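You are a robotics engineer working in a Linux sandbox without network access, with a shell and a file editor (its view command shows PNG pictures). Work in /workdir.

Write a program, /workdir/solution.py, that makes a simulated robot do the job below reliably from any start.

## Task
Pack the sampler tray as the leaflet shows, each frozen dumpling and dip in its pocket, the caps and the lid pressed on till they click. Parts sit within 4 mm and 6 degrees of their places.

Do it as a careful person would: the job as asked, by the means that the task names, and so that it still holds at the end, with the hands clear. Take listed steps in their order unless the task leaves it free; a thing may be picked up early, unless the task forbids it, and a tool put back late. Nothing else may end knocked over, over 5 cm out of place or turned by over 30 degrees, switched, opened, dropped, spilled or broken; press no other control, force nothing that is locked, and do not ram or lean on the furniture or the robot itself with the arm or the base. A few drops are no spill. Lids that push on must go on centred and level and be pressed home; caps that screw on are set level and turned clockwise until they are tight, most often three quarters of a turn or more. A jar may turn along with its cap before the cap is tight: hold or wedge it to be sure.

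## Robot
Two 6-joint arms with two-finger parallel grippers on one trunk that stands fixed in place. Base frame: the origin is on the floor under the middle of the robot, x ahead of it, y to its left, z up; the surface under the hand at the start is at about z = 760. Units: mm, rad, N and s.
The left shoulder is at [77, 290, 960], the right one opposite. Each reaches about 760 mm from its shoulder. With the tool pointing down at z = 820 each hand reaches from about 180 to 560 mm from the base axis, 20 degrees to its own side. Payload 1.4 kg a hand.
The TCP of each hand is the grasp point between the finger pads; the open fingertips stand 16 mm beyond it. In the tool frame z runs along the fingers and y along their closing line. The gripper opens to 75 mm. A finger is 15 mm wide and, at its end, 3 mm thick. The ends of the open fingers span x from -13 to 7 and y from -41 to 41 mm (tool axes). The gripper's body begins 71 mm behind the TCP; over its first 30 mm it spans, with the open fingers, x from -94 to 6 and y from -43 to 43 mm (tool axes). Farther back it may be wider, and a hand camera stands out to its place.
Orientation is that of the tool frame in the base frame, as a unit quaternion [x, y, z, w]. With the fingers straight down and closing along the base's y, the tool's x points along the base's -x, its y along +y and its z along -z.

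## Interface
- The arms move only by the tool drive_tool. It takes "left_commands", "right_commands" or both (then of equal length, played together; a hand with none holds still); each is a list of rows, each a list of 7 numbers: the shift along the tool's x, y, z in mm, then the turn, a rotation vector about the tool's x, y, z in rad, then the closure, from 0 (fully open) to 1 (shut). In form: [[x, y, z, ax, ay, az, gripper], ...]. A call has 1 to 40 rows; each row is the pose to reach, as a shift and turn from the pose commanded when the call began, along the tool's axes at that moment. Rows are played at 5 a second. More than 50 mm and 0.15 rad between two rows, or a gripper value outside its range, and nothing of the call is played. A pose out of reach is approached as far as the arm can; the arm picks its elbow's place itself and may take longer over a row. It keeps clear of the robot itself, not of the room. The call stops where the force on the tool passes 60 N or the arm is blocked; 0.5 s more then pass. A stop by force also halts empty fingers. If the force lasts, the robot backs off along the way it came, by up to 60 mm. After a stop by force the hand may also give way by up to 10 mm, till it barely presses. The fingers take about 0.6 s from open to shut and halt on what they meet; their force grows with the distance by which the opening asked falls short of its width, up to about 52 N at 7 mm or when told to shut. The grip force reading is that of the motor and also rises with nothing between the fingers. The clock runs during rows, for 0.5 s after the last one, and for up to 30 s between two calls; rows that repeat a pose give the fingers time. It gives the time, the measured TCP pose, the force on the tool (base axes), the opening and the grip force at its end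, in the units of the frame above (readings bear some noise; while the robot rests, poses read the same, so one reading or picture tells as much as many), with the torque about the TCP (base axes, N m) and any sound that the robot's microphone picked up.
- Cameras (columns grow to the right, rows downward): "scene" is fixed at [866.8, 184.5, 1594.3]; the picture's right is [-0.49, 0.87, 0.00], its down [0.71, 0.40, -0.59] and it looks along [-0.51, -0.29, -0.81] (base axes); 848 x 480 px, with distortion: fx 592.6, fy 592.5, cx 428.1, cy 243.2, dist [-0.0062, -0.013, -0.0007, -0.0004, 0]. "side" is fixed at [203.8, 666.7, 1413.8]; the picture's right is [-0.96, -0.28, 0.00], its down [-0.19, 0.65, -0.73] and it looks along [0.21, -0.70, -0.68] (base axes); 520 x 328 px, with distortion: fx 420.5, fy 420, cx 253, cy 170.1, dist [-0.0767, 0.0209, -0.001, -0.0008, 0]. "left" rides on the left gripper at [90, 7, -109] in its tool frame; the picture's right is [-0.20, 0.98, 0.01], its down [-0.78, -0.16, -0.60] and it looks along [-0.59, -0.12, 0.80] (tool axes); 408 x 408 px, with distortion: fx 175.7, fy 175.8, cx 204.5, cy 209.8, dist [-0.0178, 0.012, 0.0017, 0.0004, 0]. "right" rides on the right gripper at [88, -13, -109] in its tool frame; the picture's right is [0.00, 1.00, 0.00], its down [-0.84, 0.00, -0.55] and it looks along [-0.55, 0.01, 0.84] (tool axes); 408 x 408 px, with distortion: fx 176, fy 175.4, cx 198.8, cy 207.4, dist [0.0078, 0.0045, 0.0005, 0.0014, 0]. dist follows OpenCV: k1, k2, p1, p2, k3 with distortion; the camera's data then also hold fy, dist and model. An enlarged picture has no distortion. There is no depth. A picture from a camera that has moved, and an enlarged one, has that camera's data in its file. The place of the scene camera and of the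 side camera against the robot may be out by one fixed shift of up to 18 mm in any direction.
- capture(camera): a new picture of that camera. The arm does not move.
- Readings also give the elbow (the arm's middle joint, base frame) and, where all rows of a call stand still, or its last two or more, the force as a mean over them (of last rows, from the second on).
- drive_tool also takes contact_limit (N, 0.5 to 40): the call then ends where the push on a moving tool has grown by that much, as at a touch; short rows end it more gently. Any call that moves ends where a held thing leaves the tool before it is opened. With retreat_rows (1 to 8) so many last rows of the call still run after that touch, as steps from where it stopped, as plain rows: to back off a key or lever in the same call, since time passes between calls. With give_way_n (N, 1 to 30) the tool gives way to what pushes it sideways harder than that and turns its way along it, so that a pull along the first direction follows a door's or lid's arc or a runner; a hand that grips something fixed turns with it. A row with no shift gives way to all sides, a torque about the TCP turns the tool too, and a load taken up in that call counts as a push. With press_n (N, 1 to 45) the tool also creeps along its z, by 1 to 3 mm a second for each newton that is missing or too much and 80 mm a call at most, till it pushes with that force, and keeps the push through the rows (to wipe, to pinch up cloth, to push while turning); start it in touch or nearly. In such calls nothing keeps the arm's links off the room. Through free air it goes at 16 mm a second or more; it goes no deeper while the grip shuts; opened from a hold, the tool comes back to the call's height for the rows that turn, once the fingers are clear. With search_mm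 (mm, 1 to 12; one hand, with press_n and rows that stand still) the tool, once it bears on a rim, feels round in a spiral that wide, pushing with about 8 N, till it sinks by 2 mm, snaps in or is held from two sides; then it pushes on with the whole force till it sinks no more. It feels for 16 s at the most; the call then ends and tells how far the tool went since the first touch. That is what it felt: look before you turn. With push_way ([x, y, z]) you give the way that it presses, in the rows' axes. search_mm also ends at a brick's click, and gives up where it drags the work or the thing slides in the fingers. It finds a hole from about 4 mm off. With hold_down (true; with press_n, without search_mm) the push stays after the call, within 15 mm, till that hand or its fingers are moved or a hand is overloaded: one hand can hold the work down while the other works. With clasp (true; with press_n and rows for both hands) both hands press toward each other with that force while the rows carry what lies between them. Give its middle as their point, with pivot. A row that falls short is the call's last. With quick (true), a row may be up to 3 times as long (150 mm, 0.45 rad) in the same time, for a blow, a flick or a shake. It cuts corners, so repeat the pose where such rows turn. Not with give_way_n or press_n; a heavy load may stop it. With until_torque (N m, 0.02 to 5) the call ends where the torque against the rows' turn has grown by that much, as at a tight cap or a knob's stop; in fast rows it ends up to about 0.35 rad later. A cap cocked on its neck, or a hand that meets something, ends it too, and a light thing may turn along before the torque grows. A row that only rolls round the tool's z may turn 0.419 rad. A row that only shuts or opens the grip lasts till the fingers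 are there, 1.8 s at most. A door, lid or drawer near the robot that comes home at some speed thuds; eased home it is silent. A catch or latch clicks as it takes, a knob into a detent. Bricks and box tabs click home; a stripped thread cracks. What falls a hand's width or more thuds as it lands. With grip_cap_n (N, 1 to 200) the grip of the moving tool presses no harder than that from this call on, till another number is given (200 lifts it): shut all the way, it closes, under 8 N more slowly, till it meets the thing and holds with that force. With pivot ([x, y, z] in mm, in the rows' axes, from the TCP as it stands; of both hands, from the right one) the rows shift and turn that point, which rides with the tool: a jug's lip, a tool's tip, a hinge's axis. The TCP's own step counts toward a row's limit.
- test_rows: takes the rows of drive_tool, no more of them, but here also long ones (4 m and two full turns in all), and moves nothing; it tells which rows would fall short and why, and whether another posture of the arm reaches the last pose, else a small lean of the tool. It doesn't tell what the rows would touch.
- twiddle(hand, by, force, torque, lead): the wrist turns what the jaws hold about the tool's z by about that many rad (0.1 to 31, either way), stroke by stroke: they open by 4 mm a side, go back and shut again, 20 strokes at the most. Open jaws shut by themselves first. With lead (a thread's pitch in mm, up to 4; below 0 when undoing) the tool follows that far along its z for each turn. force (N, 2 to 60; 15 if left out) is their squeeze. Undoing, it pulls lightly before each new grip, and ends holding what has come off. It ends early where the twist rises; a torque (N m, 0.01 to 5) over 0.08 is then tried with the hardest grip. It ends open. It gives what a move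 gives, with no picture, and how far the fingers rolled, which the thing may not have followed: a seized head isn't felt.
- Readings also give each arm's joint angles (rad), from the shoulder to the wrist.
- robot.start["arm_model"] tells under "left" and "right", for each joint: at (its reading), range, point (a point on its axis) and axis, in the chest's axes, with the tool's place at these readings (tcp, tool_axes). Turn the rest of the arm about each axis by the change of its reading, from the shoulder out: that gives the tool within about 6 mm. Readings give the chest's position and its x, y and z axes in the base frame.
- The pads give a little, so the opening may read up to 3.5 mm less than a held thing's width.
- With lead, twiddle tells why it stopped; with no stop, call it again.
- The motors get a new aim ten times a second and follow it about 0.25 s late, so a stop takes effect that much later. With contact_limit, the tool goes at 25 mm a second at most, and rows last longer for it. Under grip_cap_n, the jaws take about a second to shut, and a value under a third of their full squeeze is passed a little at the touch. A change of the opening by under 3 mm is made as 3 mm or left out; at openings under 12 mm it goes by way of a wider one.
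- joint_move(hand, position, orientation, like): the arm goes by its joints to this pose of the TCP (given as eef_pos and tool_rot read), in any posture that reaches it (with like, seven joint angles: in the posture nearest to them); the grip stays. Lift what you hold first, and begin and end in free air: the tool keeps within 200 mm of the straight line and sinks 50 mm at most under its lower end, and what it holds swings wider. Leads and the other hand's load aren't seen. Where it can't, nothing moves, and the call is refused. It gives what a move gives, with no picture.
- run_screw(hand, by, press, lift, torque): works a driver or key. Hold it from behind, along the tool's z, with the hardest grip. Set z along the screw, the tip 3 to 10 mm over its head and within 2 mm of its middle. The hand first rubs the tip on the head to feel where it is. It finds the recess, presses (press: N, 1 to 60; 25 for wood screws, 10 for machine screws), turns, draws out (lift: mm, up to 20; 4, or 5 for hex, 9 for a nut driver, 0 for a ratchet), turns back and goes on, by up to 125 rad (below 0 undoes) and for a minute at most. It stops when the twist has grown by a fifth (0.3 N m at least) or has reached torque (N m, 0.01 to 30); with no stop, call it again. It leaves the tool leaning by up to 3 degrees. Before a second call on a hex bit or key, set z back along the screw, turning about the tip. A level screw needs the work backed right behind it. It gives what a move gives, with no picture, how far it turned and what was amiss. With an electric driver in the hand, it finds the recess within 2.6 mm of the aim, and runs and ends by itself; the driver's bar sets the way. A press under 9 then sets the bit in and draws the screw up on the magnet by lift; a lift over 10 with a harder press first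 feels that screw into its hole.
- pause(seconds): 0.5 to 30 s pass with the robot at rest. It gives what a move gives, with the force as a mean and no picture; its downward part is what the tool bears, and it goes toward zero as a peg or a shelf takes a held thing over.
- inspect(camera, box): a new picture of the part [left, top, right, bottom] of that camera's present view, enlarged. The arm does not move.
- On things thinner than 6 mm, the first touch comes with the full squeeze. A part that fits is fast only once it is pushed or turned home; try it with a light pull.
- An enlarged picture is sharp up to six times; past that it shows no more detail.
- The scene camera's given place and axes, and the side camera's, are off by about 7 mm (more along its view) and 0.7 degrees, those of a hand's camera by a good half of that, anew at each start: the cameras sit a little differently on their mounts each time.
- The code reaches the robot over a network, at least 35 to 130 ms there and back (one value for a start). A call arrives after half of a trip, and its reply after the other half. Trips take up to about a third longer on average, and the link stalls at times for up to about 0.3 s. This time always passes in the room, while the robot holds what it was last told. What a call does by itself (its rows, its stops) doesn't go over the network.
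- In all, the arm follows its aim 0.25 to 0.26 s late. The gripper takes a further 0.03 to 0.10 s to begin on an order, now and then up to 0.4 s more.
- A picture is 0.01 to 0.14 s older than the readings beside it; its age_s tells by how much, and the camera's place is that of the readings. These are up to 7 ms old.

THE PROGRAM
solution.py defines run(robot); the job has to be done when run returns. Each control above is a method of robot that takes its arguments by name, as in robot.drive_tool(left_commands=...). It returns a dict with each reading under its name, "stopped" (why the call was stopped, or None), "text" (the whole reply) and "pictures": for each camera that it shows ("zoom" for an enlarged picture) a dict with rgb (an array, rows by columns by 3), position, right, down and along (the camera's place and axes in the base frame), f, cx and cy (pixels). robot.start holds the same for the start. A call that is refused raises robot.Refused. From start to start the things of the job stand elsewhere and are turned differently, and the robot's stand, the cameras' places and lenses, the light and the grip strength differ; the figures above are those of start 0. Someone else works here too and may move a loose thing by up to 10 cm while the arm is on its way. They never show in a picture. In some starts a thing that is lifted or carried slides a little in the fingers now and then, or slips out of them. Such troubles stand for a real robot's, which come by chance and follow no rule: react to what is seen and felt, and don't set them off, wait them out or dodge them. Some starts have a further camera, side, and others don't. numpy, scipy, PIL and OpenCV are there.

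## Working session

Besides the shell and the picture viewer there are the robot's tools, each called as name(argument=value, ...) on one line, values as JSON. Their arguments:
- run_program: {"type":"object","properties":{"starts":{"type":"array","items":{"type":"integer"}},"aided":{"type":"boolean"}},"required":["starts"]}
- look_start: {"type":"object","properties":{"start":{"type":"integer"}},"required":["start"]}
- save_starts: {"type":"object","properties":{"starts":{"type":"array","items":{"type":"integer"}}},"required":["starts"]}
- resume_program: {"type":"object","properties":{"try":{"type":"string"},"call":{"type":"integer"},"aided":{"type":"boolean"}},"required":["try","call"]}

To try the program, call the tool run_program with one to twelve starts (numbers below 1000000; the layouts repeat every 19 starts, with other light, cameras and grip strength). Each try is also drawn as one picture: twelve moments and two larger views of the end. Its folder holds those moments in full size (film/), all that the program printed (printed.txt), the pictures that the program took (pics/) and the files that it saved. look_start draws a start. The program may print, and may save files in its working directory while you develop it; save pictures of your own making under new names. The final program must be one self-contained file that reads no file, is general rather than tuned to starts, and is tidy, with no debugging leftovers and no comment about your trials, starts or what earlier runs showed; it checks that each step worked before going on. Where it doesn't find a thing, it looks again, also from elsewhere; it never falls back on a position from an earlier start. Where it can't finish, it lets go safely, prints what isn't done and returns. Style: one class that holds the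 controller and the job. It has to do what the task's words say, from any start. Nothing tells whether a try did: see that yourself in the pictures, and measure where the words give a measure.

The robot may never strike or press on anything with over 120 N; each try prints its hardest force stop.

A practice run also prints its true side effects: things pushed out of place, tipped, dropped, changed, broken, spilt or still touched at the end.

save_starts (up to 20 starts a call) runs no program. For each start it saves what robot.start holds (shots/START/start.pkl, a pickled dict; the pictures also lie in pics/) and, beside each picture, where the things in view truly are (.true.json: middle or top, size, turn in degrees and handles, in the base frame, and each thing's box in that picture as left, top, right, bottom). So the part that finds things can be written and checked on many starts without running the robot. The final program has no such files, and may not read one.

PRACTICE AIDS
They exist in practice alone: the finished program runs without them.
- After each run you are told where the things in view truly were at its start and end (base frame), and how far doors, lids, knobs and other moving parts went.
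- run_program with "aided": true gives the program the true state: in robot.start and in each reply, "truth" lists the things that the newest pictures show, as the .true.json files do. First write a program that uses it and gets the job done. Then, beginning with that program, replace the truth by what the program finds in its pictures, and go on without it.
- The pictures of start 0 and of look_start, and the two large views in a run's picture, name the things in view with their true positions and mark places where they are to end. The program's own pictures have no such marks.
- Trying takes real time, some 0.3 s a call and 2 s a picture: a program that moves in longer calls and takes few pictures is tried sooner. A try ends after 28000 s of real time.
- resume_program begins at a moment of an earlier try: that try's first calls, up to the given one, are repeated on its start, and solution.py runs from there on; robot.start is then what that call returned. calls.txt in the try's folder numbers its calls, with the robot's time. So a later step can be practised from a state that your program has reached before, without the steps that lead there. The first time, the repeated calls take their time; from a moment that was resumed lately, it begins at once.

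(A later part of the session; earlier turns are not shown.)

```bash
cd /workdir; cat src/c_sight.py src/d_parts.py
```

```text
class Packer:
    """The controller and the job."""

    def __init__(self, robot):
        self.robot = robot
        self.random, self.clicks, self.setbacks = np.random.default_rng(0), 0, 0
        self.lenses = {name: self.as_view(picture) for name, picture in robot.start["pictures"].items()}
        self.arms = {hand: SimpleNamespace(q=None, way=np.zeros(6), closure=0.0, load=None, trim=shift(), adrift=False)
                     for hand in SIDE}
        self.take_readings(robot.start)
        for hand, arm in self.arms.items():
            arm.aim, arm.lags = link_poses(hand, arm.q)[-1], np.array([-DEAD_BAND, DEAD_BAND])
            arm.mount = np.linalg.solve(arm.aim, self.lenses[hand].eye)
        self.state = np.r_[500, -120, 772, 0, 1, np.zeros(58)]
        joints = np.array([0.6, 0.6, 0.6, 3.5, 2, 4] + [0.01, 0.08, 0.15, 0.6, 0.6, 0.01] + [0.12] * 6) * DEG
        errors = np.diag(np.r_[joints, [3.5] * 3, [0.4 * DEG] * 3, 2, 4, 2, 0.3 * DEG, 0.9 * DEG])
        errors[24:27, 3] = 14, 0, -2.7  # the TCP is read far better than the wrist's pitch
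        self.spread = block_diag(np.diag([300, 300, 12, 3, 0.03]) ** 2, errors @ errors.T, errors @ errors.T)
        self.prior, self.sightings = (self.state, self.spread), []
        self.things, self.slots, self.leaflet, self.busy = [], [], shift(5000), "right"
        self.steel, self.worktop, self.last_seen = None, None, self.state[:3]

    def take_readings(self, reply):
        """Note where the arms are; the finely read TCP sharpens the coarsely read joints."""
        self.reply = reply
        self.clicks += any(sound in str(reply.get("heard")) for sound in ("snap", "click"))
        weights = np.array([10, 10, 10, 1000, 1000, 1000])
        for hand, arm in self.arms.items():
            q = np.delete(reply[hand + "_joint angles"], 2)
            read = nudge(np.r_[reply[hand + "_eef_pos"], Rotation.from_quat(reply[hand + "_tool_rot"]).as_rotvec()])
            miss = step_between(link_poses(hand, q)[-1], read) * weights
            rates = arm_jacobian(hand, q) * weights[:, None]
            q = q + np.linalg.solve(rates.T @ rates + 2500 ** 2 * np.eye(6), rates.T @ miss)
            if arm.q is not None:
                arm.way = np.clip(arm.way + (q - arm.q) / 0.0025, -1, 1)
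            arm.q, arm.gap = q, reply[hand + "_finger_gap"]
            if arm.load:
                arm.load.pose = self.true_tool(hand) @ arm.hold

    # Calibration

    def tool_at(self, hand, q, way, state, torques=None):
        """Where the tool really is at these joint readings, if the joints came this way."""
        errors = state[ARM_STATE[hand]]
        torques = weight_torques(hand, q) if torques is None else torques
        q = q + errors[:6] + errors[6:12] * torques + errors[12:18] * way
        return footing(hand, errors[24:], q, 1) @ link_poses(hand, q)[-1]

    def true_tool(self, hand):
        """Where the tool is now, trimmed by the last sight of the tray from near here."""
        arm = self.arms[hand]
        return arm.trim @ self.tool_at(hand, arm.q, arm.way, self.state)

    def true_mount(self, hand, state):
        return nudge(state[ARM_STATE[hand]][18:24]) @ self.arms[hand].mount

    def tray_pose(self, state=None):
        state = self.state if state is None else state
        return shift(*state[:3]) @ turn(2, state[3])

    @property
    def scale(self):
        return self.state[4]

    @property
    def table(self):
        return self.state[2] - TRAY_HEIGHT * self.scale

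    def tray_miss(self, view, seen, scale):
        """The step from the tray as seen in a view's axes to the tray as calibrated, and its Jacobian."""
        torques = weight_torques(view.hand, view.q)

        def miss(state):
            eye = self.tool_at(view.hand, view.q, view.way, state, torques) @ self.true_mount(view.hand, state)
            expected = np.linalg.solve(eye, self.tray_pose(state))
            expected[:3, 3] *= scale / state[4]
            return step_between(seen, expected)

        used = np.eye(len(self.state))[np.r_[0:5, ARM_STATE[view.hand]]]
        return miss(self.state), slopes(lambda step: miss(self.state + step @ used), np.zeros(len(used))) @ used

    @staticmethod
    def wobble(rates):
        """The spread of a sighting that no calibration explains."""
        arm = np.r_[np.array([0.04, 0.04, 0.05, 0.1, 0.1, 0.1]) * DEG, np.zeros(12), [0.2] * 3, np.zeros(8)]
        return rates * np.r_[np.zeros(5), arm, arm] ** 2 @ rates.T

    def calibrate(self):
        """Fit the state to the sightings of the tray; those that came as a surprise count less."""
        mean, spread = self.prior
        for _ in range(5):
            stiffness = np.linalg.inv(spread)
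            pull = stiffness @ (self.state - mean)
            for sighting in self.sightings:
                fit, (miss, rates) = sighting.fit, self.tray_miss(sighting, sighting.seen, sighting.scale)
                soften = rates.T @ np.linalg.inv(np.eye(6) + fit.stiffness @ self.wobble(rates) * max(1, fit.surprise / 3) ** 2)
                stiffness += soften @ fit.stiffness @ rates
                pull += soften @ (fit.stiffness @ miss + fit.pull)
            self.spread = np.linalg.inv(stiffness)
            self.state = self.state - self.spread @ pull
            if pull @ self.spread @ pull < 1:
                break

    def loosen_tray(self, distance):
        """Keep what is calibrated, but allow that the tray has since moved by about this much."""
        self.spread = self.spread + np.diag(np.r_[1, 1, 0, 0.006, np.zeros(59)] * distance) ** 2
        self.prior, self.sightings = (self.state, self.spread), []

    # Pictures

    @staticmethod
    def as_view(picture):
        eye = shift(*picture["position"])
        eye[:3, :3] = Rotation.from_matrix(np.c_[picture["right"], picture["down"], picture["along"]]).as_matrix()
        return SimpleNamespace(rgb=blur(np.float32(picture["rgb"]), 0.7), eye=eye, f=picture["f"], hand=None,
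                               centre=np.array([picture["cx"], picture["cy"]]), guides={})

    def lens(self, camera):
        """The whole field of a camera from where it is now."""
        lens = self.lenses[camera]
        if camera in SIDE:
            lens.eye = self.true_tool(camera) @ self.true_mount(camera, self.state)
        return lens

    def look(self, camera, points, margin=8):
        """An enlarged picture of the part of a camera's field that holds these points."""
        lens = self.lens(camera)
        size = np.array(lens.rgb.shape[1::-1])
        limit = size * (1, 0.7 if camera in SIDE else 1)
        pixels = project(lens, points)
        low = np.clip(pixels.min(0) - margin, 0, limit - 70)
        high = np.clip(pixels.max(0) + margin, low + 70, limit)
        reply = self.robot.inspect(camera=camera, box=[int(edge) for edge in (*low, *high)])
        return self.develop(camera, reply["pictures"]["zoom"])

    def develop(self, camera, picture):
        view = self.as_view(picture)
        view.clear = np.ones(view.rgb.shape[:2], np.float32)
        view.tints = self.tints(view.rgb, self.neutral(view.rgb, self.neutral(self.lenses[camera].rgb)))
        if camera in SIDE:
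            arm = self.arms[camera]
            view.hand, view.q, view.way, view.eye = camera, arm.q, arm.way, self.lens(camera).eye
            view = self.without(view, [carry(self.true_tool(camera), block) for block in hand_blocks(arm.gap)])
        return view

    @staticmethod
    def without(view, clouds):
        """The view with everything behind these convex clouds blanked."""
        clear = view.clear.copy()
        for cloud in clouds:
            hull = cv2.convexHull(np.int32(np.clip(project(view, cloud), -9000, 9000)))
            cv2.fillConvexPoly(clear, hull, 0)
            cv2.polylines(clear, [hull], True, 0, int(2 + view.f / 70))
        return SimpleNamespace(**{**vars(view), "clear": clear})

    @staticmethod
    def tints(rgb, neutral):
        """Colours as points in a plane: the direction is the hue, the length the saturation."""
        balanced = rgb / np.float32(neutral)
        return balanced @ np.float32([[1, 0], [-0.5, 0.866], [-0.5, -0.866]]) / (balanced.mean(-1, keepdims=True) + 8)

    def neutral(self, rgb, guess=None):
        """The colour that grey has in a picture."""
        colours = rgb[::4, ::4].reshape(-1, 3)
        usable = (colours.min(1) > 30) & (colours.max(1) < 245)
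        if guess is not None:
            usable &= np.linalg.norm(self.tints(colours, guess), axis=1) < 0.22
        colours = np.r_[colours[usable], [np.ones(3) if guess is None else guess]]
        return np.median(colours / colours.mean(1, keepdims=True), axis=0)

    @staticmethod
    def guide(view, colour):
        """A picture of how much each pixel is of a colour; it falls across a thing's outline."""
        if colour not in view.guides:
            bright = np.log(view.rgb.mean(2) + 8)
            if colour == "grey":
                guide = bright
            else:
                hue, strength = COLOURS[colour]
                along, across = np.moveaxis(view.tints @ np.float32(turn(2, hue * DEG)[:2, :2]), -1, 0)
                if colour == "white":
                    guide = 4 * np.clip(along, -0.1, 0.12) + 0.7 * bright - 3 * np.clip(np.hypot(along, across) - 0.2, 0, 0.3)
                else:
                    guide = 1.5 * np.tanh(np.maximum(along - np.abs(across), 0) / strength)
            view.guides[colour] = guide
        return view.guides[colour]

    # Finding outlines

    def tray_outline(self, eye):
        """The tray's edges and the outlines of the packed parts, as far as they don't hide each other."""
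        points, tangents, walls, slants = TRAY_EDGES
        rays = eye - points * self.scale
        facing = ((rays * walls).sum(1) > slants[:, 0] * rays[:, 2]) & (not self.covered())
        rings = [silhouette(np.maximum(carry(slot.lies, slot.kind.cloud * self.scale), (-np.inf, -np.inf, -1)), eye, 24)
                 for slot in self.slots if slot.lies is not None and slot.kind is not LID]
        points, tangents = np.hstack([(points[facing] * self.scale, tangents[facing])] + rings)
        covers = np.r_[np.zeros(facing.sum()), np.full(24 * len(rings), -1)]
        for ring, along in rings:
            covers += ((points - eye) @ unit(np.cross(ring - eye, along)).T).max(1) < 1.5
        return points[covers < 1], tangents[covers < 1]

    def covered(self):
        """Whether the clear lid is over the tray; the packed parts show through it, the tray's edges hardly."""
        return any(part.kind is LID and np.linalg.norm(part.pose[:2, 3] - self.state[:2]) < 60 for part in self.everything())

    def tray_points(self):
        return carry(self.tray_pose(), corners(np.linspace(-125, 125, 7), np.linspace(-75, 75, 5), [0]) * self.scale)

    def tray_silhouette(self, eye):
        points, tangents = silhouette(corners((-125, 125), (-74, 74), (-3, -TRAY_HEIGHT)) * self.scale, eye)
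        return points, -tangents

    @staticmethod
    def draw(view, outline, pose):
        """An outline's points, their pixels, and the directions in which the guide should fall there."""
        local = np.linalg.solve(view.eye, pose)
        eye = -local[:3, 3] @ local[:3, :3]
        points, tangents = outline(eye)
        normals = unit(np.cross(points - eye, tangents) @ local[:2, :3].T)
        return points, project(view, carry(pose, points)), normals

    def hunt(self, view, colour, outline, poses, height, span, grain):
        """Slide the outlines of nearby poses over the table; returns (score, pose) of the best places."""
        drawn = []
        for pose in poses:
            _, pixels, normals = self.draw(view, outline, pose)
            spots = cast(view, np.r_[project(view, [pose[:3, 3]]), pixels], height)[:, :2]
            along = cast(view, pixels + normals[:, ::-1] * (1, -1), height)[:, :2] - spots[1:]
            drawn.append((np.int32(np.round((spots[1:] - spots[0]) / grain)), unit(along[:, ::-1] * (1, -1))))
        steps, radius = int(span / grain), min(max(np.abs(spots).max() for spots, _ in drawn), 100)
        ticks = np.arange(-steps - radius, steps + radius + 1) * grain
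        middle = cast(view, project(view, [poses[0][:3, 3]]), height)[0]
        grid = project(view, middle + np.stack(np.broadcast_arrays(ticks[:, None], ticks, 0), -1))
        detail = 0.4 * grain * view.f / np.linalg.norm(middle - view.eye[:3, 3])
        fall = -np.stack(np.gradient(sample(blur(self.guide(view, colour), detail), grid)), -1)
        fall *= cv2.erode(np.float32(sample(view.clear, grid) > 0.99), np.ones((3, 3)))[..., None]
        fall = fall / (np.linalg.norm(fall, axis=2, keepdims=True) + (0.015 if colour == "white" else 0.05))
        if colour == "white":
            fall, drawn = either_way(fall), [(spots, either_way(normals)) for spots, normals in drawn]
        fall = blur(fall, 0.7)
        windows = sliding_window_view(fall, (2 * steps + 1,) * 2, axis=(0, 1))
        scores = np.array([np.tensordot(np.float32(normals), windows[tuple(np.clip(spots + radius, 0, 2 * radius).T)], 2)
                           / len(spots) for spots, normals in drawn])
        best, found = scores.max(0), []
        for i, j in np.argwhere((best == cv2.dilate(best, np.ones((9, 9)))) & (best > 0.02)):
            pose = poses[scores[:, i, j].argmax()].copy()
            pose[:3, 3] = cast(view, grid[None, i + radius, j + radius], pose[2, 3])[0]
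            found.append((best[i, j], pose))
        return found

    @staticmethod
    def pick_apart(found, distance, count):
        """The poses of the best finds that lie at least this far from each other."""
        kept = []
        for _, pose in sorted(found, key=lambda find: -find[0]):
            if all(np.linalg.norm(pose[:2, 3] - other[:2, 3]) >= distance for other in kept):
                kept.append(pose)
        return kept[:count]

    def trace(self, view, colour, pixels, normals, reach):
        """The likeliest edge within reach along each normal, and how distinct it is (0 to 1)."""
        def fall(values, width):
            return (np.roll(values, width, 1) - np.roll(values, -width, 1))[:, 6:-6]

        offsets = np.arange(-int(2 * reach) - 7, int(2 * reach) + 8) / 2
        lines = pixels[:, None] + offsets[:, None] * normals[:, None]
        lines = lines[:, :, None] + np.array([[-1.5], [0], [1.5]]) * (normals[:, ::-1] * (1, -1))[:, None, None]
        rgb = sample(view.rgb, lines).mean(2)
        change = np.linalg.norm(fall(rgb, 1), axis=2)
        merit = np.clip(fall(sample(self.guide(view, colour), lines).mean(2), 2), 0, 0.45)
        if colour != "grey":
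            near, far = fall(np.log(rgb + 8), 2), fall(np.log(rgb + 8), 6)
            sharp = np.clip(6 * (unit(near) * (near - far / 3)).sum(2), 0, 0.2)
            merit = sharp * (1 + 3 * merit)
        before, after = np.roll(change, 1, 1), np.roll(change, -1, 1)
        merit *= (change > before) & (change >= after) & (sample(view.clear, lines).min(2)[:, 6:-6] > 0.99)
< truncated lines 278-368 >
...ray_outline, fit, expected)
        if fit.support < 0.62 or fit.shown < 0.12 or fit.surprise > (6 if strict or fit.support < 0.85 else 30):
            return False
        self.add_sighting(view, fit)
        return True

    def add_sighting(self, view, fit):
        seen = np.linalg.solve(view.eye, fit.pose)
        self.sightings.append(SimpleNamespace(hand=view.hand, q=view.q, way=view.way, seen=seen, scale=self.scale, fit=fit))
        self.calibrate()
        seen = seen.copy()
        seen[:3, 3] *= self.scale / self.sightings[-1].scale
        view.eye[:] = self.tray_pose() @ np.linalg.inv(seen)
        arm = self.arms[view.hand]
        arm.trim = view.eye @ np.linalg.inv(self.lens(view.hand).eye) @ arm.trim


    # Finding parts

    def everything(self):
        """The loose parts and the packed ones."""
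        return self.things + [SimpleNamespace(kind=slot.kind, colour=slot.colour, pose=self.tray_pose() @ slot.lies)
                              for slot in self.slots if slot.lies is not None]

    def outline_of(self, kind, pose):
        """The outline of a part, less what is sunk into the tray; of a cap on the table only the top stands out."""
        sunk = (self.state[2] - 1 - pose[2, 3]) if self.over_tray(pose) else 9.9 * self.scale * (kind is CAP and pose[2, 3] < self.table + 20)
        cloud = np.maximum(kind.cloud * self.scale, (-np.inf, -np.inf, sunk))
        return lambda eye: silhouette(cloud, eye)

    def body_of(self, kind, pose):
        return carry(pose, kind.body * self.scale)

    @staticmethod
    def colour_at(view, pixels, names):
        """The one of these colours that most of the pixels have, or None."""
        tints = sample(view.tints, pixels)[sample(view.clear, pixels) > 0.99] @ (1, 1j)
        hues, strengths = np.array(list(COLOURS.values())).T
        nearest = 1 + np.abs(np.angle(tints[:, None] / np.exp(1j * hues[1:] * DEG))).argmin(1)
        votes = np.bincount(nearest * (np.abs(tints) > 0.45 * strengths[nearest]), minlength=len(COLOURS))
        count, name = max((count, name) for count, name in zip(votes, COLOURS) if name in names)
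        return name if count > max(len(pixels) / 5, len(tints) / 3) else None

    def over_tray(self, pose, margin=0):
        place = np.linalg.solve(self.tray_pose(), pose)[:2, 3]
        return (np.abs(place) < np.array([125.5, 74.8]) * self.scale + margin).all()

    def crispness(self, view, outline, pose):
        """How well (0 to 1) a sharp edge, of whatever colours, runs along the part of an outline that shows."""
        _, pixels, normals = self.draw(view, outline, pose)
        zoom = view.f / np.linalg.norm((view.eye - pose)[:3, 3])
        width = max(1, 0.3 * zoom)
        down, across = np.gradient(blur(np.log(view.rgb + 8), width) * width, axis=(0, 1))
        edges = blur(np.dstack([across ** 2 - down ** 2, 2 * across * down, across ** 2 + down ** 2])
                     @ np.repeat(np.eye(3, dtype=np.float32), 3, 0), width)
        lines = pixels[:, None] + max(5, 2.5 * zoom) * np.array([[0], [-1], [1]]) * normals[:, None]
        on, inside, outside = np.moveaxis(sample(edges, lines), 1, 0)
        aligned = np.maximum((on[:, :2] * either_way(normals)[:, 2:]).sum(1), 0)
        shares = aligned / (on[:, 2] + 3 * np.minimum(inside, outside)[:, 2] + 0.004 ** 2)
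        return np.average(shares, weights=(sample(view.clear, pixels) > 0.99) + 1e-6)

    def resembles(self, view, part, pose, pixels):
        """Whether an outline holds the part's colour; white must also stand out from the dark tray, or show its pleats."""
        core, inside, around = (pixels.mean(0) + (pixels - pixels.mean(0)) * np.resize(reach, (len(pixels), 1))
                                for reach in ([0.15, 0.3, 0.45, 0.6], [0.5, 0.7, 0.85], [1.2, 1.4]))
        if self.colour_at(view, inside, COLOURS) != part.colour:
            return False
        if part.colour != "white":
            return True
        if self.over_tray(pose) and pose[2, 3] < self.state[2] + 5:
            return np.median(sample(view.rgb, inside)) > 1.6 * np.percentile(sample(view.rgb, around), 40)
        return part.kind is not DUMPLING or np.ptp(np.percentile(sample(self.guide(view, "grey"), core), (15, 75))) > 0.055

    def measure(self, view, part, pose, spread):
        """Fit a part's outline near a pose. A white dumpling's is faint at best, so it gets credit for that."""
        spread = np.array(spread) * (1, 1, 1, DEG, DEG, DEG if part.kind.turns <= 2 else 1e-5)
        if part.kind is CAP and self.over_tray(pose):
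            spread = np.maximum(spread, COCKED)
        outline = self.outline_of(part.kind, pose)
        fit = self.align(view, part.colour, outline, pose, np.diag(spread ** 2), 3)
        fit.support = 0
        if fit.shown > 0.3 and self.resembles(view, part, fit.pose, self.draw(view, outline, fit.pose)[1]):
            fit.support = self.crispness(view, outline, fit.pose) + 0.1 * (part.kind is not CAP and part.colour == "white")
        return fit

    def comb(self, view, colour, outline, places, yaws, rise, span, grain):
        """Hunt for an outline, in these turns, round each of the places that a view shows."""
        found = []
        for place in places:
            if sample(view.clear, project(view, place + corners((-span, 0, span), (-span, 0, span), [rise]))).any():
                found += self.hunt(view, colour, outline, shift(*place) @ turn(2, yaws), place[2] + rise, span, grain)
        return found

    def probe(self, view, part, poses, span):
        """Hunt for a part's outline across the line of sight."""
        middle = carry(poses[0], (0, 0, part.kind.waist))
        ray = unit(view.eye[:3, 3] - middle)
        upright = nudge(np.r_[0, 0, 0, unit(np.cross(ray, (0, 0, 1))) * np.arccos(ray[2])])
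        tipped = SimpleNamespace(**{**vars(view), "eye": upright @ view.eye})
        found = self.hunt(tipped, part.colour, self.outline_of(part.kind, poses[0]), upright @ poses,
                          carry(upright, middle)[2], span, 1.2)
        return [(score, np.linalg.solve(upright, pose)) for score, pose in found]

    def refind(self, view, part, pose, spread=LOOSE):
        """The best fit for a part that may lie a little off the given pose."""
        yaws = np.array([0, -0.5, 0.5, -1, 1] if part.kind.turns <= 2 else [0]) * spread[5] * DEG
        ray, fits, found = (view.eye - pose)[:3, 3], [], self.probe(view, part, pose @ turn(2, yaws), 13)
        for start in [pose] + self.pick_apart(found, 2, 2):
            along = np.linalg.lstsq(ray[:, None] / np.c_[list(spread[:3])], (pose - start)[:3, 3] / spread[:3], rcond=None)[0]
            fits.append(self.measure(view, part, shift(*along * ray) @ start, spread))
        fit = max(fits, key=lambda fit: fit.support + 0.04 * (fit is fits[0]))
        fit.merit = (fit.support + max([0.8 * fit.support] + [score for score, _ in found])) / 2
        return fit

    def level(self, view, part, pose):
        """A fitted pose made level. White on steel shows its distance badly, so the other dumplings tell its height."""
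        place = pose[:3, 3]
        if part.kind is DUMPLING and part.colour == "white" and not self.over_tray(pose):
            heights = [thing.pose[2, 3] for thing in self.things if thing.kind is DUMPLING and thing.colour != "white"]
            floor = np.median(heights + [self.table + STEEL_FLOOR])
            ray = view.eye[:3, 3] - place - (0, 0, DUMPLING.waist)
            place = place + ray * (np.clip(place[2], floor - 2, floor + 1) - place[2]) / ray[2]
        return shift(*place) @ turn(2, heading(pose))

    def locate(self, hand, part, pose):
        """Check a find from two more sides; its pose, or None if it doesn't hold up."""
        merits, poses = [], []
        for side in (1, -1):
            view = self.face(hand, self.body_of(part.kind, pose), pose[:3, 3] + (-60, 90 * side, 210), 14)
            fit = self.refind(view, part, pose)
            merits.append(fit.merit)
            poses.append(self.level(view, part, fit.pose))
            if fit.support < 0.45 or np.mean(merits) < 0.6 + 0.04 * len(merits):
                return None
        return shift(*np.mean(poses, axis=0)[:3, 3]) @ turn(2, heading(poses[-1]))

    def missing(self):
        """One open slot for each sort of part of which too few are known."""
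        def count(parts, like):
            return sum(part.kind is like.kind and part.colour == like.colour for part in parts)

        wanted = [slot for slot in self.slots if slot.lies is None]
        return list({(slot.kind.name, slot.colour): slot for slot in wanted
                     if count(self.things, slot) < count(wanted, slot)}.values())

    def gather(self, view, part, cells):
        """Note the parts of one sort that a view shows round these places, as long as any are missing."""
        kind = part.kind
        feet = cells + (0, 0, STEEL_FLOOR * (kind is DUMPLING))
        yaws = np.arange(0, 180, 10 if kind.turns == 2 else 180) * DEG
        found = self.comb(view, part.colour, self.outline_of(kind, shift()), feet, yaws, kind.waist, 0.62 * CELL, 1.5)
        for pose in self.pick_apart([find for find in found if find[0] > (0.33 if kind is CAP else LIKELY)], 15, 6):
            if not any(slot.kind is kind and slot.colour == part.colour for slot in self.missing()):
                return
            fit = self.refind(view, part, pose)
            others = [other.pose[:2, 3] for other in self.everything() if other.colour == part.colour]
            if fit.merit > 0.62 and fit.shown > 0.6 and all(np.linalg.norm(other - fit.pose[:2, 3]) > 20 for other in others):
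                pose = self.locate(view.hand, part, pose)
                if pose is not None:
                    self.things.append(SimpleNamespace(kind=kind, colour=part.colour, pose=pose))

    def survey(self, near, width):
        """Look the table over in squares so many cells wide, outward from a place, till no part is missing."""
        steps = (np.arange(width) - (width - 1) / 2) * CELL
        squares = []
        for middle in near + corners(*[np.arange(-7, 8) * width * CELL] * 2, [self.table - near[2]]):
            cells = middle + corners(steps, steps, [0])
            x, y, _ = cells.T
            usable = (x > 150) & (np.abs(y) < 720) & (np.hypot(x - 60, np.abs(y) - 300) < 690)
            usable &= self.room(cells, self.leaflet_solid()) > -4
            squares += [cells[usable]] * int(usable.any())
        place = near
        while squares and self.missing():
            squares.sort(key=lambda cells: np.linalg.norm(cells.mean(0) - near) + 0.8 * np.linalg.norm(cells.mean(0) - place))
            cells = squares.pop(0)
            place = cells.mean(0)
            hand = self.busy if place[1] * SIDE[self.busy] > -70 else OTHER[self.busy]
            field = (cells[:, None] + corners((-65, 65), (-65, 65), (0, 45))).reshape(-1, 3)
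            view = self.face(hand, field, place + (-70, 0, 200 + 45 * width))
            for part in self.missing():
                self.gather(view, part, cells)

    def search(self):
        """Survey the table again and again, from where a part was last seen, till none is missing."""
        for width in (3, 2, 2, 3, 2):
            self.survey(self.last_seen + self.random.uniform(-20, 20, 3), width)
        if self.missing():
            raise RuntimeError("not found: " + ", ".join(f"{slot.colour} {slot.kind.name}" for slot in self.missing()))

    # The leaflet

    def fit_leaflet(self, view, places, yaws):
        """Find the leaflet by its panel FROM ABOVE, round these places; False if it doesn't show."""
        spread = np.diag([30, 30, 30, 0.06, 0.06, 0.3]) ** 2
        found = self.comb(view, "grey", leaflet_outline(LEAFLET_FIGURES[:1]), places, yaws, 40, 73, 3)
        for pose, first in product(self.pick_apart(found, 10, 16), (1, 2)):
            for figures in (first, 2, 4):
                fit = self.align(view, "grey", leaflet_outline(LEAFLET_FIGURES[:figures]), pose, spread, 12)
                pose = fit.pose
            if fit.support > 0.8 and fit.shown > 0.6:
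                self.leaflet = pose
                return True
        return False

    def find_leaflet(self, hand):
        for y, yaw in product((130, 250, 0), (0, 0.5, -0.5)):
            self.travel(hand, hand_pose((360, y * SIDE[hand], 1000), yaw, 0.85))
            view = self.look(hand, carry(self.lens(hand).eye, corners((-90, 90), (-110, 40), [100])))
            if self.fit_leaflet(view, corners(range(420, 900, 130), range(-500, 560, 130), [self.table]),
                                np.arange(-52, 53, 4) * DEG):
                return
        raise RuntimeError("the leaflet was not found")

    def read_colours(self, hand, spots, names):
        """Which of these colours the leaflet shows at each spot."""
        patches = [carry(self.leaflet, on_leaflet(spot + corners(range(-5, 6), range(-3, 4), [0])[:, :2])) for spot in spots]
        view = self.look(hand, np.vstack(patches), 14)
        return [self.colour_at(view, project(view, patch), names) for patch in patches]

    def read_leaflet(self, hand):
        """List the slots in the order of the leaflet's steps, each with the colour that it shows there."""
        doughs, dips = ["white", "green", "purple"], ["red", "yellow"]
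        for _ in range(6):
            eye = carry(self.leaflet, (-230, 110, 240)) + self.random.normal(0, 25, 3)
            view = self.face(hand, carry(self.leaflet, on_leaflet(np.vstack(LEAFLET_FIGURES + [STEP_ICONS]))), eye, 20)
            if not self.fit_leaflet(view, [self.leaflet[:3, 3]], heading(self.leaflet) + np.arange(-9, 10, 3) * DEG):
                continue
            steps = [self.read_colours(hand, [icon], doughs + dips)[0] for icon in STEP_ICONS]
            plan = self.read_colours(hand, PLAN_MIDDLE + PLAN_SCALE * LONG_POCKETS, doughs)
            slots = []
            for step, icon in zip(steps, STEP_ICONS):
                if step in dips:
                    pots = self.read_colours(hand, icon + DRAWN_POTS, dips)
                    slots += [(POT, colour, (*at, -POCKET_DEPTH)) for colour, at in zip(pots, ROUND_POCKETS)]
                slots += [(DUMPLING, colour, (*at, -POCKET_DEPTH)) for colour, at in zip(plan, LONG_POCKETS) if colour == step]
            self.note("leaflet", steps, [c for _, c, _ in slots], plan, self.leaflet[:3, 3] - (0, 0, self.table))
            if sorted(str(colour) for _, colour, _ in slots) == sorted(3 * doughs + dips):
                slots += [(CAP, "white", (*at, CAP_SEAT)) for at in ROUND_POCKETS] + [(LID, "teal", (0, 0, LID_SEAT))]
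                self.slots = [SimpleNamespace(kind=kind, colour=colour, place=np.array(place), lies=None, clicked=False)
                              for kind, colour, place in slots]
                return
        raise RuntimeError("the leaflet could not be read")
```

```bash
cd /workdir; sed -n 275,372p src/c_sight.py
```

```text
            merit = sharp * (1 + 3 * merit)
        before, after = np.roll(change, 1, 1), np.roll(change, -1, 1)
        merit *= (change > before) & (change >= after) & (sample(view.clear, lines).min(2)[:, 6:-6] > 0.99)
        merit *= np.exp(-0.5 * (offsets[6:-6] / reach) ** 2) * (np.abs(offsets[6:-6]) <= reach)
        best = np.arange(len(pixels)), merit.argmax(1)
        bend = np.maximum(2 * change[best] - before[best] - after[best], 1e-6)
        offset = offsets[6:-6][best[1]] + 0.25 * np.clip((after[best] - before[best]) / bend, -1, 1)
        return pixels + offset[:, None] * normals, np.clip(merit[best] / 0.14, 0, 1) ** 2

    def align(self, view, colour, outline, start, spread, slack):
        """Move a pose, within its spread, till its outline lies on edges no more than slack mm away."""
        step, spring = np.zeros(6), np.linalg.inv(spread)
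        fit = SimpleNamespace(pose=start, support=0.0, near=0.0, shown=0.0, surprise=0.0)
        zoom = view.f / np.linalg.norm(start[:3, 3] - view.eye[:3, 3])
        for reach in np.geomspace(max(3, slack * zoom), max(2.5, 1.4 * zoom), 6):
            points, pixels, normals = self.draw(view, outline, fit.pose)
            shown = sample(view.clear, pixels[:, None] + [[-3], [3]] * normals[:, None]).min(1) > 0.99
            if shown.sum() < 12:
                return fit
            points, normals = points[shown], normals[shown]
            edges, weights = self.trace(view, colour, pixels[shown], normals, reach)
            for _ in range(5):
                fit.pose = start @ nudge(step)
                local = np.linalg.solve(view.eye, fit.pose)
                seen = carry(local, points)
                flat = seen[:, :2] / seen[:, 2:]
                miss = ((view.f * flat + view.centre - edges) * normals).sum(1)
                lever = view.f / seen[:, 2:] * np.c_[normals, -(normals * flat).sum(1)] @ local[:3, :3]
                rates = np.c_[lever, np.cross(points, lever)]
                trusted = rates.T * weights ** 2 / (1 + (5 * miss / reach) ** 2)
                fit.stiffness, fit.pull = trusted @ rates, trusted @ miss
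                step = step - np.linalg.solve(fit.stiffness + spring, fit.pull + spring @ step)
        fit.support = np.mean((np.abs(miss) < reach / 2.5) & (weights > 0.3))
        fit.near = np.mean(weights > 0.3)
        fit.shown, fit.surprise = shown.mean(), np.sqrt(step @ spring @ step)
        return fit

    def scatter(self, pose, spread, count):
        """A pose and random ones around it."""
        steps = self.random.standard_normal((count, 6)) @ np.linalg.cholesky(spread).T
        return [pose] + [pose @ nudge(step * (0, 0, 1, 1, 1, 1)) for step in steps]

    def fit_fingers(self, view, tool):
        """The best fit for the open fingers round the tool's expected pose."""
        spread = np.diag([4, 4, 4] + [0.4 * DEG] * 3) ** 2
        view.clear[:] = 1
        return max((self.align(view, "grey", line_outline(FINGERS), tool @ shift(*step), spread, 6)
                    for step in corners((0, -7, 7), (0, -6, 6), [0])), key=lambda fit: fit.support)

    def tray_spread(self, view):
        """How far the tray may appear in a view from where the calibration expects it."""
        _, rates = self.tray_miss(view, np.linalg.solve(view.eye, self.tray_pose()), self.scale)
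        return rates @ self.spread @ rates.T + self.wobble(rates)

    def search_tray(self, view):
        """Look for the tray anywhere in a view; on success the state holds its place."""
        spread = np.diag([15, 15, 15, 3 * DEG, 3 * DEG, 4 * DEG]) ** 2
        height, found, fits = self.state[2], [], []
        for x, y in product(range(340, 700, 120), range(-380, 240, 120)):
            poses = [pose for yaw in np.arange(0, 180, 6) * DEG
                     for pose in self.scatter(shift(x, y, height) @ turn(2, yaw), spread, 3)]
            if sample(view.clear, project(view, carry(poses[0], corners((-60, 60), (-60, 60), [0])))).any():
                found += self.hunt(view, "grey", self.tray_silhouette, poses, height, 66, 6)
        for rough, flip in product(self.pick_apart(found, 25, 4), (0, np.pi)):
            poses = self.scatter(rough @ turn(2, flip), spread, 100)
            for pose in self.pick_apart(self.hunt(view, "grey", self.tray_outline, poses, height, 25, 2.5), 5, 1):
                fits.append(self.align(view, "grey", self.tray_outline, pose, spread * 4, 6))
        best = max(fits, key=lambda fit: fit.support * (fit.shown > 0.6), default=None)
        if best is None or best.support < 0.7 or best.shown < 0.6:
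            return False
        self.state = np.r_[best.pose[:2, 3], height, heading(best.pose), self.state[4:]]
        self.loosen_tray(100)
        self.add_sighting(view, best)
        return True

    def sight_tray(self, view, strict=False):
        """Fit the tray near its expected place and, if it shows well, calibrate on it."""
        def fit_from(pose):
            fit = self.align(view, "grey", self.tray_outline, pose, spread * 4, 5)
            step = step_between(expected, fit.pose)
            fit.support, fit.surprise = (fit.support + fit.near) / 2, np.sqrt(step @ np.linalg.solve(spread, step))
            if self.covered():
                fit.support = 0.18 + self.crispness(view, self.tray_outline, fit.pose)
            return fit

        expected, spread = self.tray_pose(), self.tray_spread(view)
        view = self.without(view, [carry(thing.pose, thing.kind.cloud * self.scale) for thing in self.things])
        fits = [fit_from(expected)]
        if fits[0].support < 0.9:
            span = np.clip(3 * np.sqrt(spread[0, 0] + spread[1, 1]), 15, 110)
            found = self.hunt(view, "grey", self.tray_outline, self.scatter(expected, spread * 1.5, 150), self.state[2], span, 2.5)
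            fits += [fit_from(pose) for pose in self.pick_apart(found, 5, 3)]
        fit = max(fits, key=lambda fit: fit.support - 0.005 * fit.surprise)
        self.spy_fit("tray", view, self.tray_outline, fit, expected)
        if fit.support < 0.62 or fit.shown < 0.12 or fit.surprise > (6 if strict or fit.support < 0.85 else 30):
            return False
        self.add_sighting(view, fit)
        return True
```

```bash
cd /workdir; cat src/e_motion.py
```

```text
    # Moving

    def readings_for(self, hand, tool):
        """The joint readings at which the tool really has this pose, or each of a stack of poses."""
        errors, q = self.state[ARM_STATE[hand]], joints_for(hand, tool)
        foot = footing(hand, errors[24:], np.nan_to_num(q), -1)
        q = np.where(q[..., 2:3] > STRAIGHT_ELBOW, joints_for(hand, np.linalg.solve(foot, tool)) - errors[:6], np.nan)
        return q - errors[6:12] * weight_torques(hand, q if q.ndim == 1 else self.arms[hand].q)

    def play(self, hand, aims, **options):
        """Send the tool through these commanded poses; False if something stopped it."""
        arm, poses = self.arms[hand], []
        for aim in aims:
            start = poses[-1] if poses else arm.aim
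            step = step_between(start, aim)
            parts = int(max(np.linalg.norm(step[:3]) / 48, np.linalg.norm(step[3:]) / 0.145)) + 1
            poses += [start @ nudge(step * (part + 1) / parts) for part in range(parts)]
        for first in range(0, len(poses), 40):
            rows = [[*step_between(arm.aim, pose).tolist(), arm.closure] for pose in poses[first:first + 40]]
            self.take_readings(self.robot.drive_tool(**{hand + "_commands": rows}, **options))
            arm.aim = poses[first:first + 40][-1]
            if self.reply["stopped"] or "out of reach" in self.reply["text"]:
                arm.aim, arm.adrift = link_poses(hand, arm.q + DEAD_BAND * arm.way * (not self.reply["stopped"]))[-1], True
                return False
        return True

    def regain_aim(self, hand):
        """After a stop, find the commanded pose anew: it lies midway between where the joints rest coming from either side."""
        arm, rests = self.arms[hand], []
        arm.adrift = False
        for sense in (1, -1):
            away = link_poses(hand, arm.q + 3 * sense * DEAD_BAND * (1, 1, -1, 1, 1, 1))[-1]
            self.play(hand, [away, away, arm.aim, arm.aim])
            rests.append(arm.q)
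        self.note("REGAIN", step_between(arm.aim, link_poses(hand, np.mean(rests, axis=0))[-1]) / (1, 1, 1, DEG, DEG, DEG))
        arm.aim, arm.lags = link_poses(hand, np.mean(rests, axis=0))[-1], arm.lags - arm.lags.mean(0)

    def follow(self, hand, path, learn=0.12):
        """Go through joint readings in free air, leading each joint by the lag that its friction causes."""
        arm, aims, ways = self.arms[hand], [], np.zeros(6)
        path = [np.clip(q, JOINT_MIN - 0.12, JOINT_MAX + 0.07) for q in path if np.isfinite(q).all()] or [arm.q]
        for before, q in zip([arm.q, *path], path):
            ways = np.where(np.abs(q - before) > 2e-4, np.sign(q - before), ways)
            aims.append(q + arm.lags.mean(0) + ways * (arm.lags[1] - arm.lags[0]) / 2)
        if not self.play(hand, [link_poses(hand, q)[-1] for q in aims + aims[-1:]]):
            return False
        arm.lags += learn * (aims[-1] - arm.q - arm.lags) * [ways < 0, ways > 0]
        arm.lags = np.clip(arm.lags, -3 * DEAD_BAND, 3 * DEAD_BAND)
        return True

    def slide(self, hand, tool, pace=12.0, learn=0.12):
        """Move the tool in a straight line, pace mm a row."""
        start = self.true_tool(hand)
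        step = step_between(start, tool)
        rows = int(max(np.linalg.norm(step[:3]) / pace, np.linalg.norm(step[3:]) / 0.08)) + 1
        path = np.array([self.readings_for(hand, start @ nudge(step * row / rows)) for row in range(rows + 1)])
        return self.follow(hand, path[1:] + np.nan_to_num(self.arms[hand].q - path[0]), learn)

    def settle(self, hand, tool, tolerance, tries=7):
        """Bring the tool within tolerance (mm sideways and in height, degrees of tilt and yaw) with few joints.

        False if it can't even get near.
        """
        arm = self.arms[hand]
        lags = arm.lags.copy()
        weigh = block_diag(tool[:3, :3], tool[:3, :3] / DEG) / np.array(tolerance)[[0, 0, 1, 2, 2, 3], None]
        for _ in range(tries):
            miss = weigh @ step_between(self.true_tool(hand), tool)
            if miss @ miss < 1:
                break
            rates, choices = weigh @ arm_jacobian(hand, arm.q), []
            for used in list(product((0, 1), repeat=6))[1:]:
                change = np.linalg.lstsq(rates * used, miss, rcond=None)[0] * used
                choices.append((np.sum((miss - rates @ change) ** 2) + np.sum((rates * used * JOINT_JERK) ** 2), change))
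            self.follow(hand, [arm.q + min(choices, key=lambda choice: choice[0])[1]], learn=0.55)
        arm.lags += 0.8 * (lags - arm.lags)
        return np.linalg.norm(step_between(self.true_tool(hand), tool) / (6, 6, 6, 0.08, 0.08, 0.08)) < 1

    def set_fingers(self, hand, gap, **options):
        arm = self.arms[hand]
        arm.closure = float(np.clip(1 - gap / 75, 0, 1))
        self.play(hand, [arm.aim] * 3, **options)

    def reachable(self, hand, tools):
        q = self.readings_for(hand, tools)
        return ((q > JOINT_MIN) & (q < JOINT_MAX)).all(-1)

    def raised(self, hand, tool, height):
        """The pose this far above another, tipped outward where the arm would be too short."""
        hinge = unit(np.cross(tool[:3, 3] - (60, 300 * SIDE[hand], 0), (0, 0, 1))) @ tool[:3, :3]
        for angle in np.arange(0, 45, 1.5) * DEG:
            pose = shift(z=height) @ tool @ nudge(np.r_[0, 0, 0, angle * hinge])
            q = self.readings_for(hand, pose)
            if q[2] > JOINT_MIN[2] - 0.1 and q[3] < JOINT_MAX[3] + 0.04:
                break
        return pose

    def rise(self, hand):
        """Lift the hand straight up till fingers and load are above the small parts."""
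        tool, load = self.true_tool(hand), self.arms[hand].load
        lowest = load.pose[2, 3] if load else tool[2, 3] - 16
        tops = [pose[2, 3] + size[2] for pose, size in self.part_solids(load) if np.linalg.norm(pose[:2, 3] - tool[:2, 3]) < 60]
        height = max(tops + [self.table + 40]) + 16 - lowest
        if height > 3:
            self.slide(hand, self.raised(hand, tool, height), learn=0)

    def travel(self, hand, tool):
        """Take the tool to a pose by as low a way as keeps the hand and its load clear of everything."""
        if hand != self.busy:
            self.park(self.busy)
        arm, routes, self.busy = self.arms[hand], [], hand
        arm.trim = shift()
        start = self.true_tool(hand)
        points = np.vstack(hand_points(max(arm.gap, 75 * (1 - arm.closure))))
        if arm.load:
            points = np.r_[points, self.body_of(arm.load.kind, arm.hold)]
        step, goal = step_between(start, tool), self.readings_for(hand, tool)
        if not np.isfinite(goal).all():
            return
        rows = int(max(np.linalg.norm(step[:3]) / 36, np.linalg.norm(step[3:]) / 0.12, np.abs(goal - arm.q).max() / 0.14)) + 2
        tools = np.array([self.tool_at(hand, q, 0, self.state) for q in np.linspace(arm.q, goal, rows)])
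        for draw, level in product((0, 70, 140), (0, 85, 105, 130, 170)):
            tools[:, :3, 3] = np.linspace(start[:3, 3], tool[:3, 3], rows)
            tools[:, 0, 3] -= draw * np.sin(np.linspace(0, np.pi, rows))
            route = np.array([self.raised(hand, pose, max(0, self.table + level - pose[2, 3])) for pose in tools])
            routes.append((self.room(carry(route, points), self.solids(arm.load)).min(), route))
            if routes[-1][0] > 13:
                break
        route = max(routes, key=lambda route: int(route[0] / 3))[1]
        route = [route[0]] * int(route[0, 2, 3] > start[2, 3] + 5) + [*route] + [route[-1]] * int(route[-1, 2, 3] > tool[2, 3] + 5)
        self.follow(hand, [self.readings_for(hand, pose) for pose in route] + [goal])
        if arm.adrift and tool[2, 3] > self.table + 70:
            self.regain_aim(hand)

    def park(self, hand):
        self.rise(hand)
        self.travel(hand, hand_pose((230, 450 * SIDE[hand], 1000), 0.1 * SIDE[hand], 0.25))

    def face(self, hand, points, eye, margin=8, ease=30):
        """Bring a hand's camera near a place from which it sees these points, and take their picture."""
        arm, random, count = self.arms[hand], self.random, 1500
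        swing = np.arctan2(eye[1] - 300 * SIDE[hand], eye[0] + 60)
        tools = hand_pose((0, 0, 0), swing + random.uniform(-1.3, 1.3, count), random.uniform(-0.2, 1.1, count),
                          random.uniform(-0.3, 0.3, count))
        strays = random.standard_normal((count, 3)) * random.choice((3, 15, 40, 90), (count, 1))
        tools[:, :3, 3] = eye + strays - tools[:, :3, :3] @ arm.mount[:3, 3]
        local = carry(np.linalg.inv(tools @ arm.mount), points)
        seen = (np.abs(local[..., 0]) < local[..., 2]) & (np.abs(local[..., 1] + 0.48 * local[..., 2]) < 0.55 * local[..., 2])
        rays = (eye + strays)[:, None] - points
        seen &= points[:, 0] + rays[..., 0] * (845 - points[:, 2]) / np.maximum(rays[..., 2], 50) > 155  # past the plate's edge
        costs = np.linalg.norm(strays, axis=1) + 500 * (1 - seen.mean(1))
        q = self.readings_for(hand, tools)
        costs += ease * np.abs(q - arm.q).max(1) + 150 * np.maximum(1 - q[:, 2], 0)
        usable = self.reachable(hand, tools) & (tools[:, 0, 3] > 230) & (tools[:, 2, 3] > self.table + 85)
        body, solids = np.vstack(hand_points(75)), self.solids(arm.load)
        if not arm.load:
            arm.closure = 0.0
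        for tool in tools[usable][np.argsort(costs[usable])]:
            if self.room(carry(tool, body), solids).min() > 30:
                self.travel(hand, tool)
                break
        return self.look(hand, points, margin)

    # Planning

    def leaflet_solid(self):
        """The leaflet with its stand; far away as long as it isn't known."""
        return [(self.leaflet @ turn(1, LEAFLET_LEAN) @ shift(195, 128, -100), (200, 205, 390))]

    def part_solids(self, apart):
        return [(part.pose, np.array(part.kind.size) * self.scale) for part in self.everything() if part is not apart]

    def solids(self, apart=None):
        """Pose and size of all that stands in the way, apart from one thing."""
        tray = self.tray_pose() @ shift(z=-TRAY_HEIGHT * self.scale), np.array([125.5, 74.8, TRAY_HEIGHT]) * self.scale
        return [tray] + self.part_solids(apart) + self.leaflet_solid() + ROBOT_BODY

    @staticmethod
    def room(points, solids):
        """How far each point is from the nearest of these solids."""
        room = np.full(points.shape[:-1], np.inf)
        for pose, (half_x, half_y, height) in solids:
            x, y, z = np.moveaxis((points - pose[:3, 3]) @ pose[:3, :3], -1, 0)
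            radius = half_y if half_y < 30 else 5
            beside = np.hypot(np.maximum(np.abs(x) - half_x + radius, 0), np.maximum(np.abs(y) - half_y + radius, 0))
            room = np.minimum(room, np.maximum(beside - radius, z - height))
        return room

    def strain(self, hand, tools, gap, apart, rise=20):
        """How hard each of these tool poses is to reach and how cramped it is; inf where it can't be done."""
        usable = self.reachable(hand, tools) & self.reachable(hand, shift(z=rise) @ tools)
        q, solids = self.readings_for(hand, tools)[usable], self.solids(apart)
        fingers, rest = (carry(tools[usable], points) for points in hand_points(gap))
        near = np.minimum(self.room(rest, solids), rest[..., 2] - self.table).min(-1)
        strain = np.full(usable.shape, np.inf)
        strain[usable] = ((q[:, 5] / 2.4) ** 4 + (0.75 / q[:, 2]) ** 4 + np.maximum(1 - near / 14, 0) ** 2 * 8
                          + np.maximum(1 - self.room(fingers, solids).min(-1) / 2.5, 0) ** 2 / 4)
        return strain

    def grasps(self, kind):
        """The ways to hold a part: the tool's pose in its frame, the width gripped and how awkward that is."""
        grasps = []
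        leans = range(-24, 25, 3) if kind is DUMPLING else [0]
        for (yaw, width), pitch, lean in product(kind.widths.items(), range(-18, 49, 6), leans):
            tool = hand_pose((0, 0, kind.waist * self.scale), yaw * DEG, pitch * DEG, lean * DEG) @ shift(z=-16)
            spare = carry(tool, hand_points(width)[0])[:, 2].min() - kind.low * self.scale
            grasps.append(SimpleNamespace(tool=tool @ shift(z=max(3, spare / -tool[2, 2])), width=width * self.scale,
                                          cost=((pitch - 5) / 28) ** 2 + (lean / 9) ** 2 + yaw / 120))
        return grasps

    def free_spots(self, thing):
        """Random poses at which a part can be laid aside: where the dumplings stood, or on the table well away."""
        count, random = 4000, self.random
        poses = shift(random.uniform(230, 640, count), random.uniform(-500, 300, count), self.table)
        poses = poses @ turn(2, random.uniform(0, np.pi, count))
        bodies = self.body_of(thing.kind, poses)
        feet = self.body_of(thing.kind, poses @ np.diag([0.6, 0.6, 0, 1]))[..., :2]
        on_steel = (self.steel.find_simplex(feet) >= 0).all(1) & (thing.kind is not LID)
        on_table = (self.worktop.find_simplex(feet) >= 0).all(1)
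        on_table &= np.linalg.norm(bodies[..., :2] - (self.steel.min_bound + self.steel.max_bound) / 2, axis=2).min(1) > 185
        poses[on_steel, 2, 3] += STEEL_FLOOR * self.scale
        return poses[(on_steel | on_table) & (self.room(bodies, self.solids(thing)).min(1) > 12)][:80]

    def best_moves(self, thing, starts, ends):
        """The easiest move of a part with one grip, from each start to each end; one of the two is a single pose.

        After setbacks chance has a say, so that a grip that fails isn't tried for ever.
        """
        kind, grasps = thing.kind, self.grasps(thing.kind)
        if len(starts) + len(ends) > 2:
            grasps = [grasp for grasp in grasps if grasp.cost < 6]
        turns = turn(2, np.arange(kind.turns) * 2 * np.pi / kind.turns)
        tools, options = turns[:, None] @ np.array([grasp.tool for grasp in grasps]), []
        for hand in SIDE:
            take, put = np.broadcast_arrays(*(self.strain(hand, poses[:, None, None] @ tools, grasps[0].width + 11, thing,
                                                          kind.size[2] / 2) for poses in (starts, ends)))
            take = take + self.random.uniform(0, 1, take.shape[1:]) ** 0.2 * 2 * max(self.setbacks - 1, 0)
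            costs = take.min(1) + put.min(1) + [grasp.cost for grasp in grasps]
            options.append([SimpleNamespace(cost=costs[i, g], hand=hand, grasp=grasps[g], thing=thing,
                                            take=turns[take[i, :, g].argmin()], put=turns[put[i, :, g].argmin()])
                            for i, g in enumerate(costs.argmin(1))])
        return [min(pair, key=lambda move: move.cost) for pair in zip(*options)]

    def plan(self, slot):
        """The next move for a slot: a fitting part goes into it, or first to a spot from where that is easier."""
        seat = self.seat(slot)
        things = [thing for thing in self.things if thing.kind is slot.kind and thing.colour == slot.colour]
        things = [thing for thing in things if self.over_tray(thing.pose)] or things
        move = min((self.best_moves(thing, thing.pose[None], seat[None])[0] for thing in things),
                   key=lambda move: (move.cost, move.thing.pose[1, 3]))
        move.slot = slot
        if move.cost > 3:
            spots = self.free_spots(move.thing)
            legs = self.best_moves(move.thing, move.thing.pose[None], spots), self.best_moves(move.thing, spots, seat[None])
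            for spot, first, second in zip(spots, *legs):
                first.cost, first.slot, first.spot = first.cost + second.cost + 2, None, spot
                move = min(move, first, key=lambda option: option.cost)
        if not np.isfinite(move.cost):
            raise RuntimeError(f"a {slot.colour} {slot.kind.name} or its place is out of reach")
        return move

    def seat(self, slot):
        return self.tray_pose() @ shift(*slot.place * self.scale)
```

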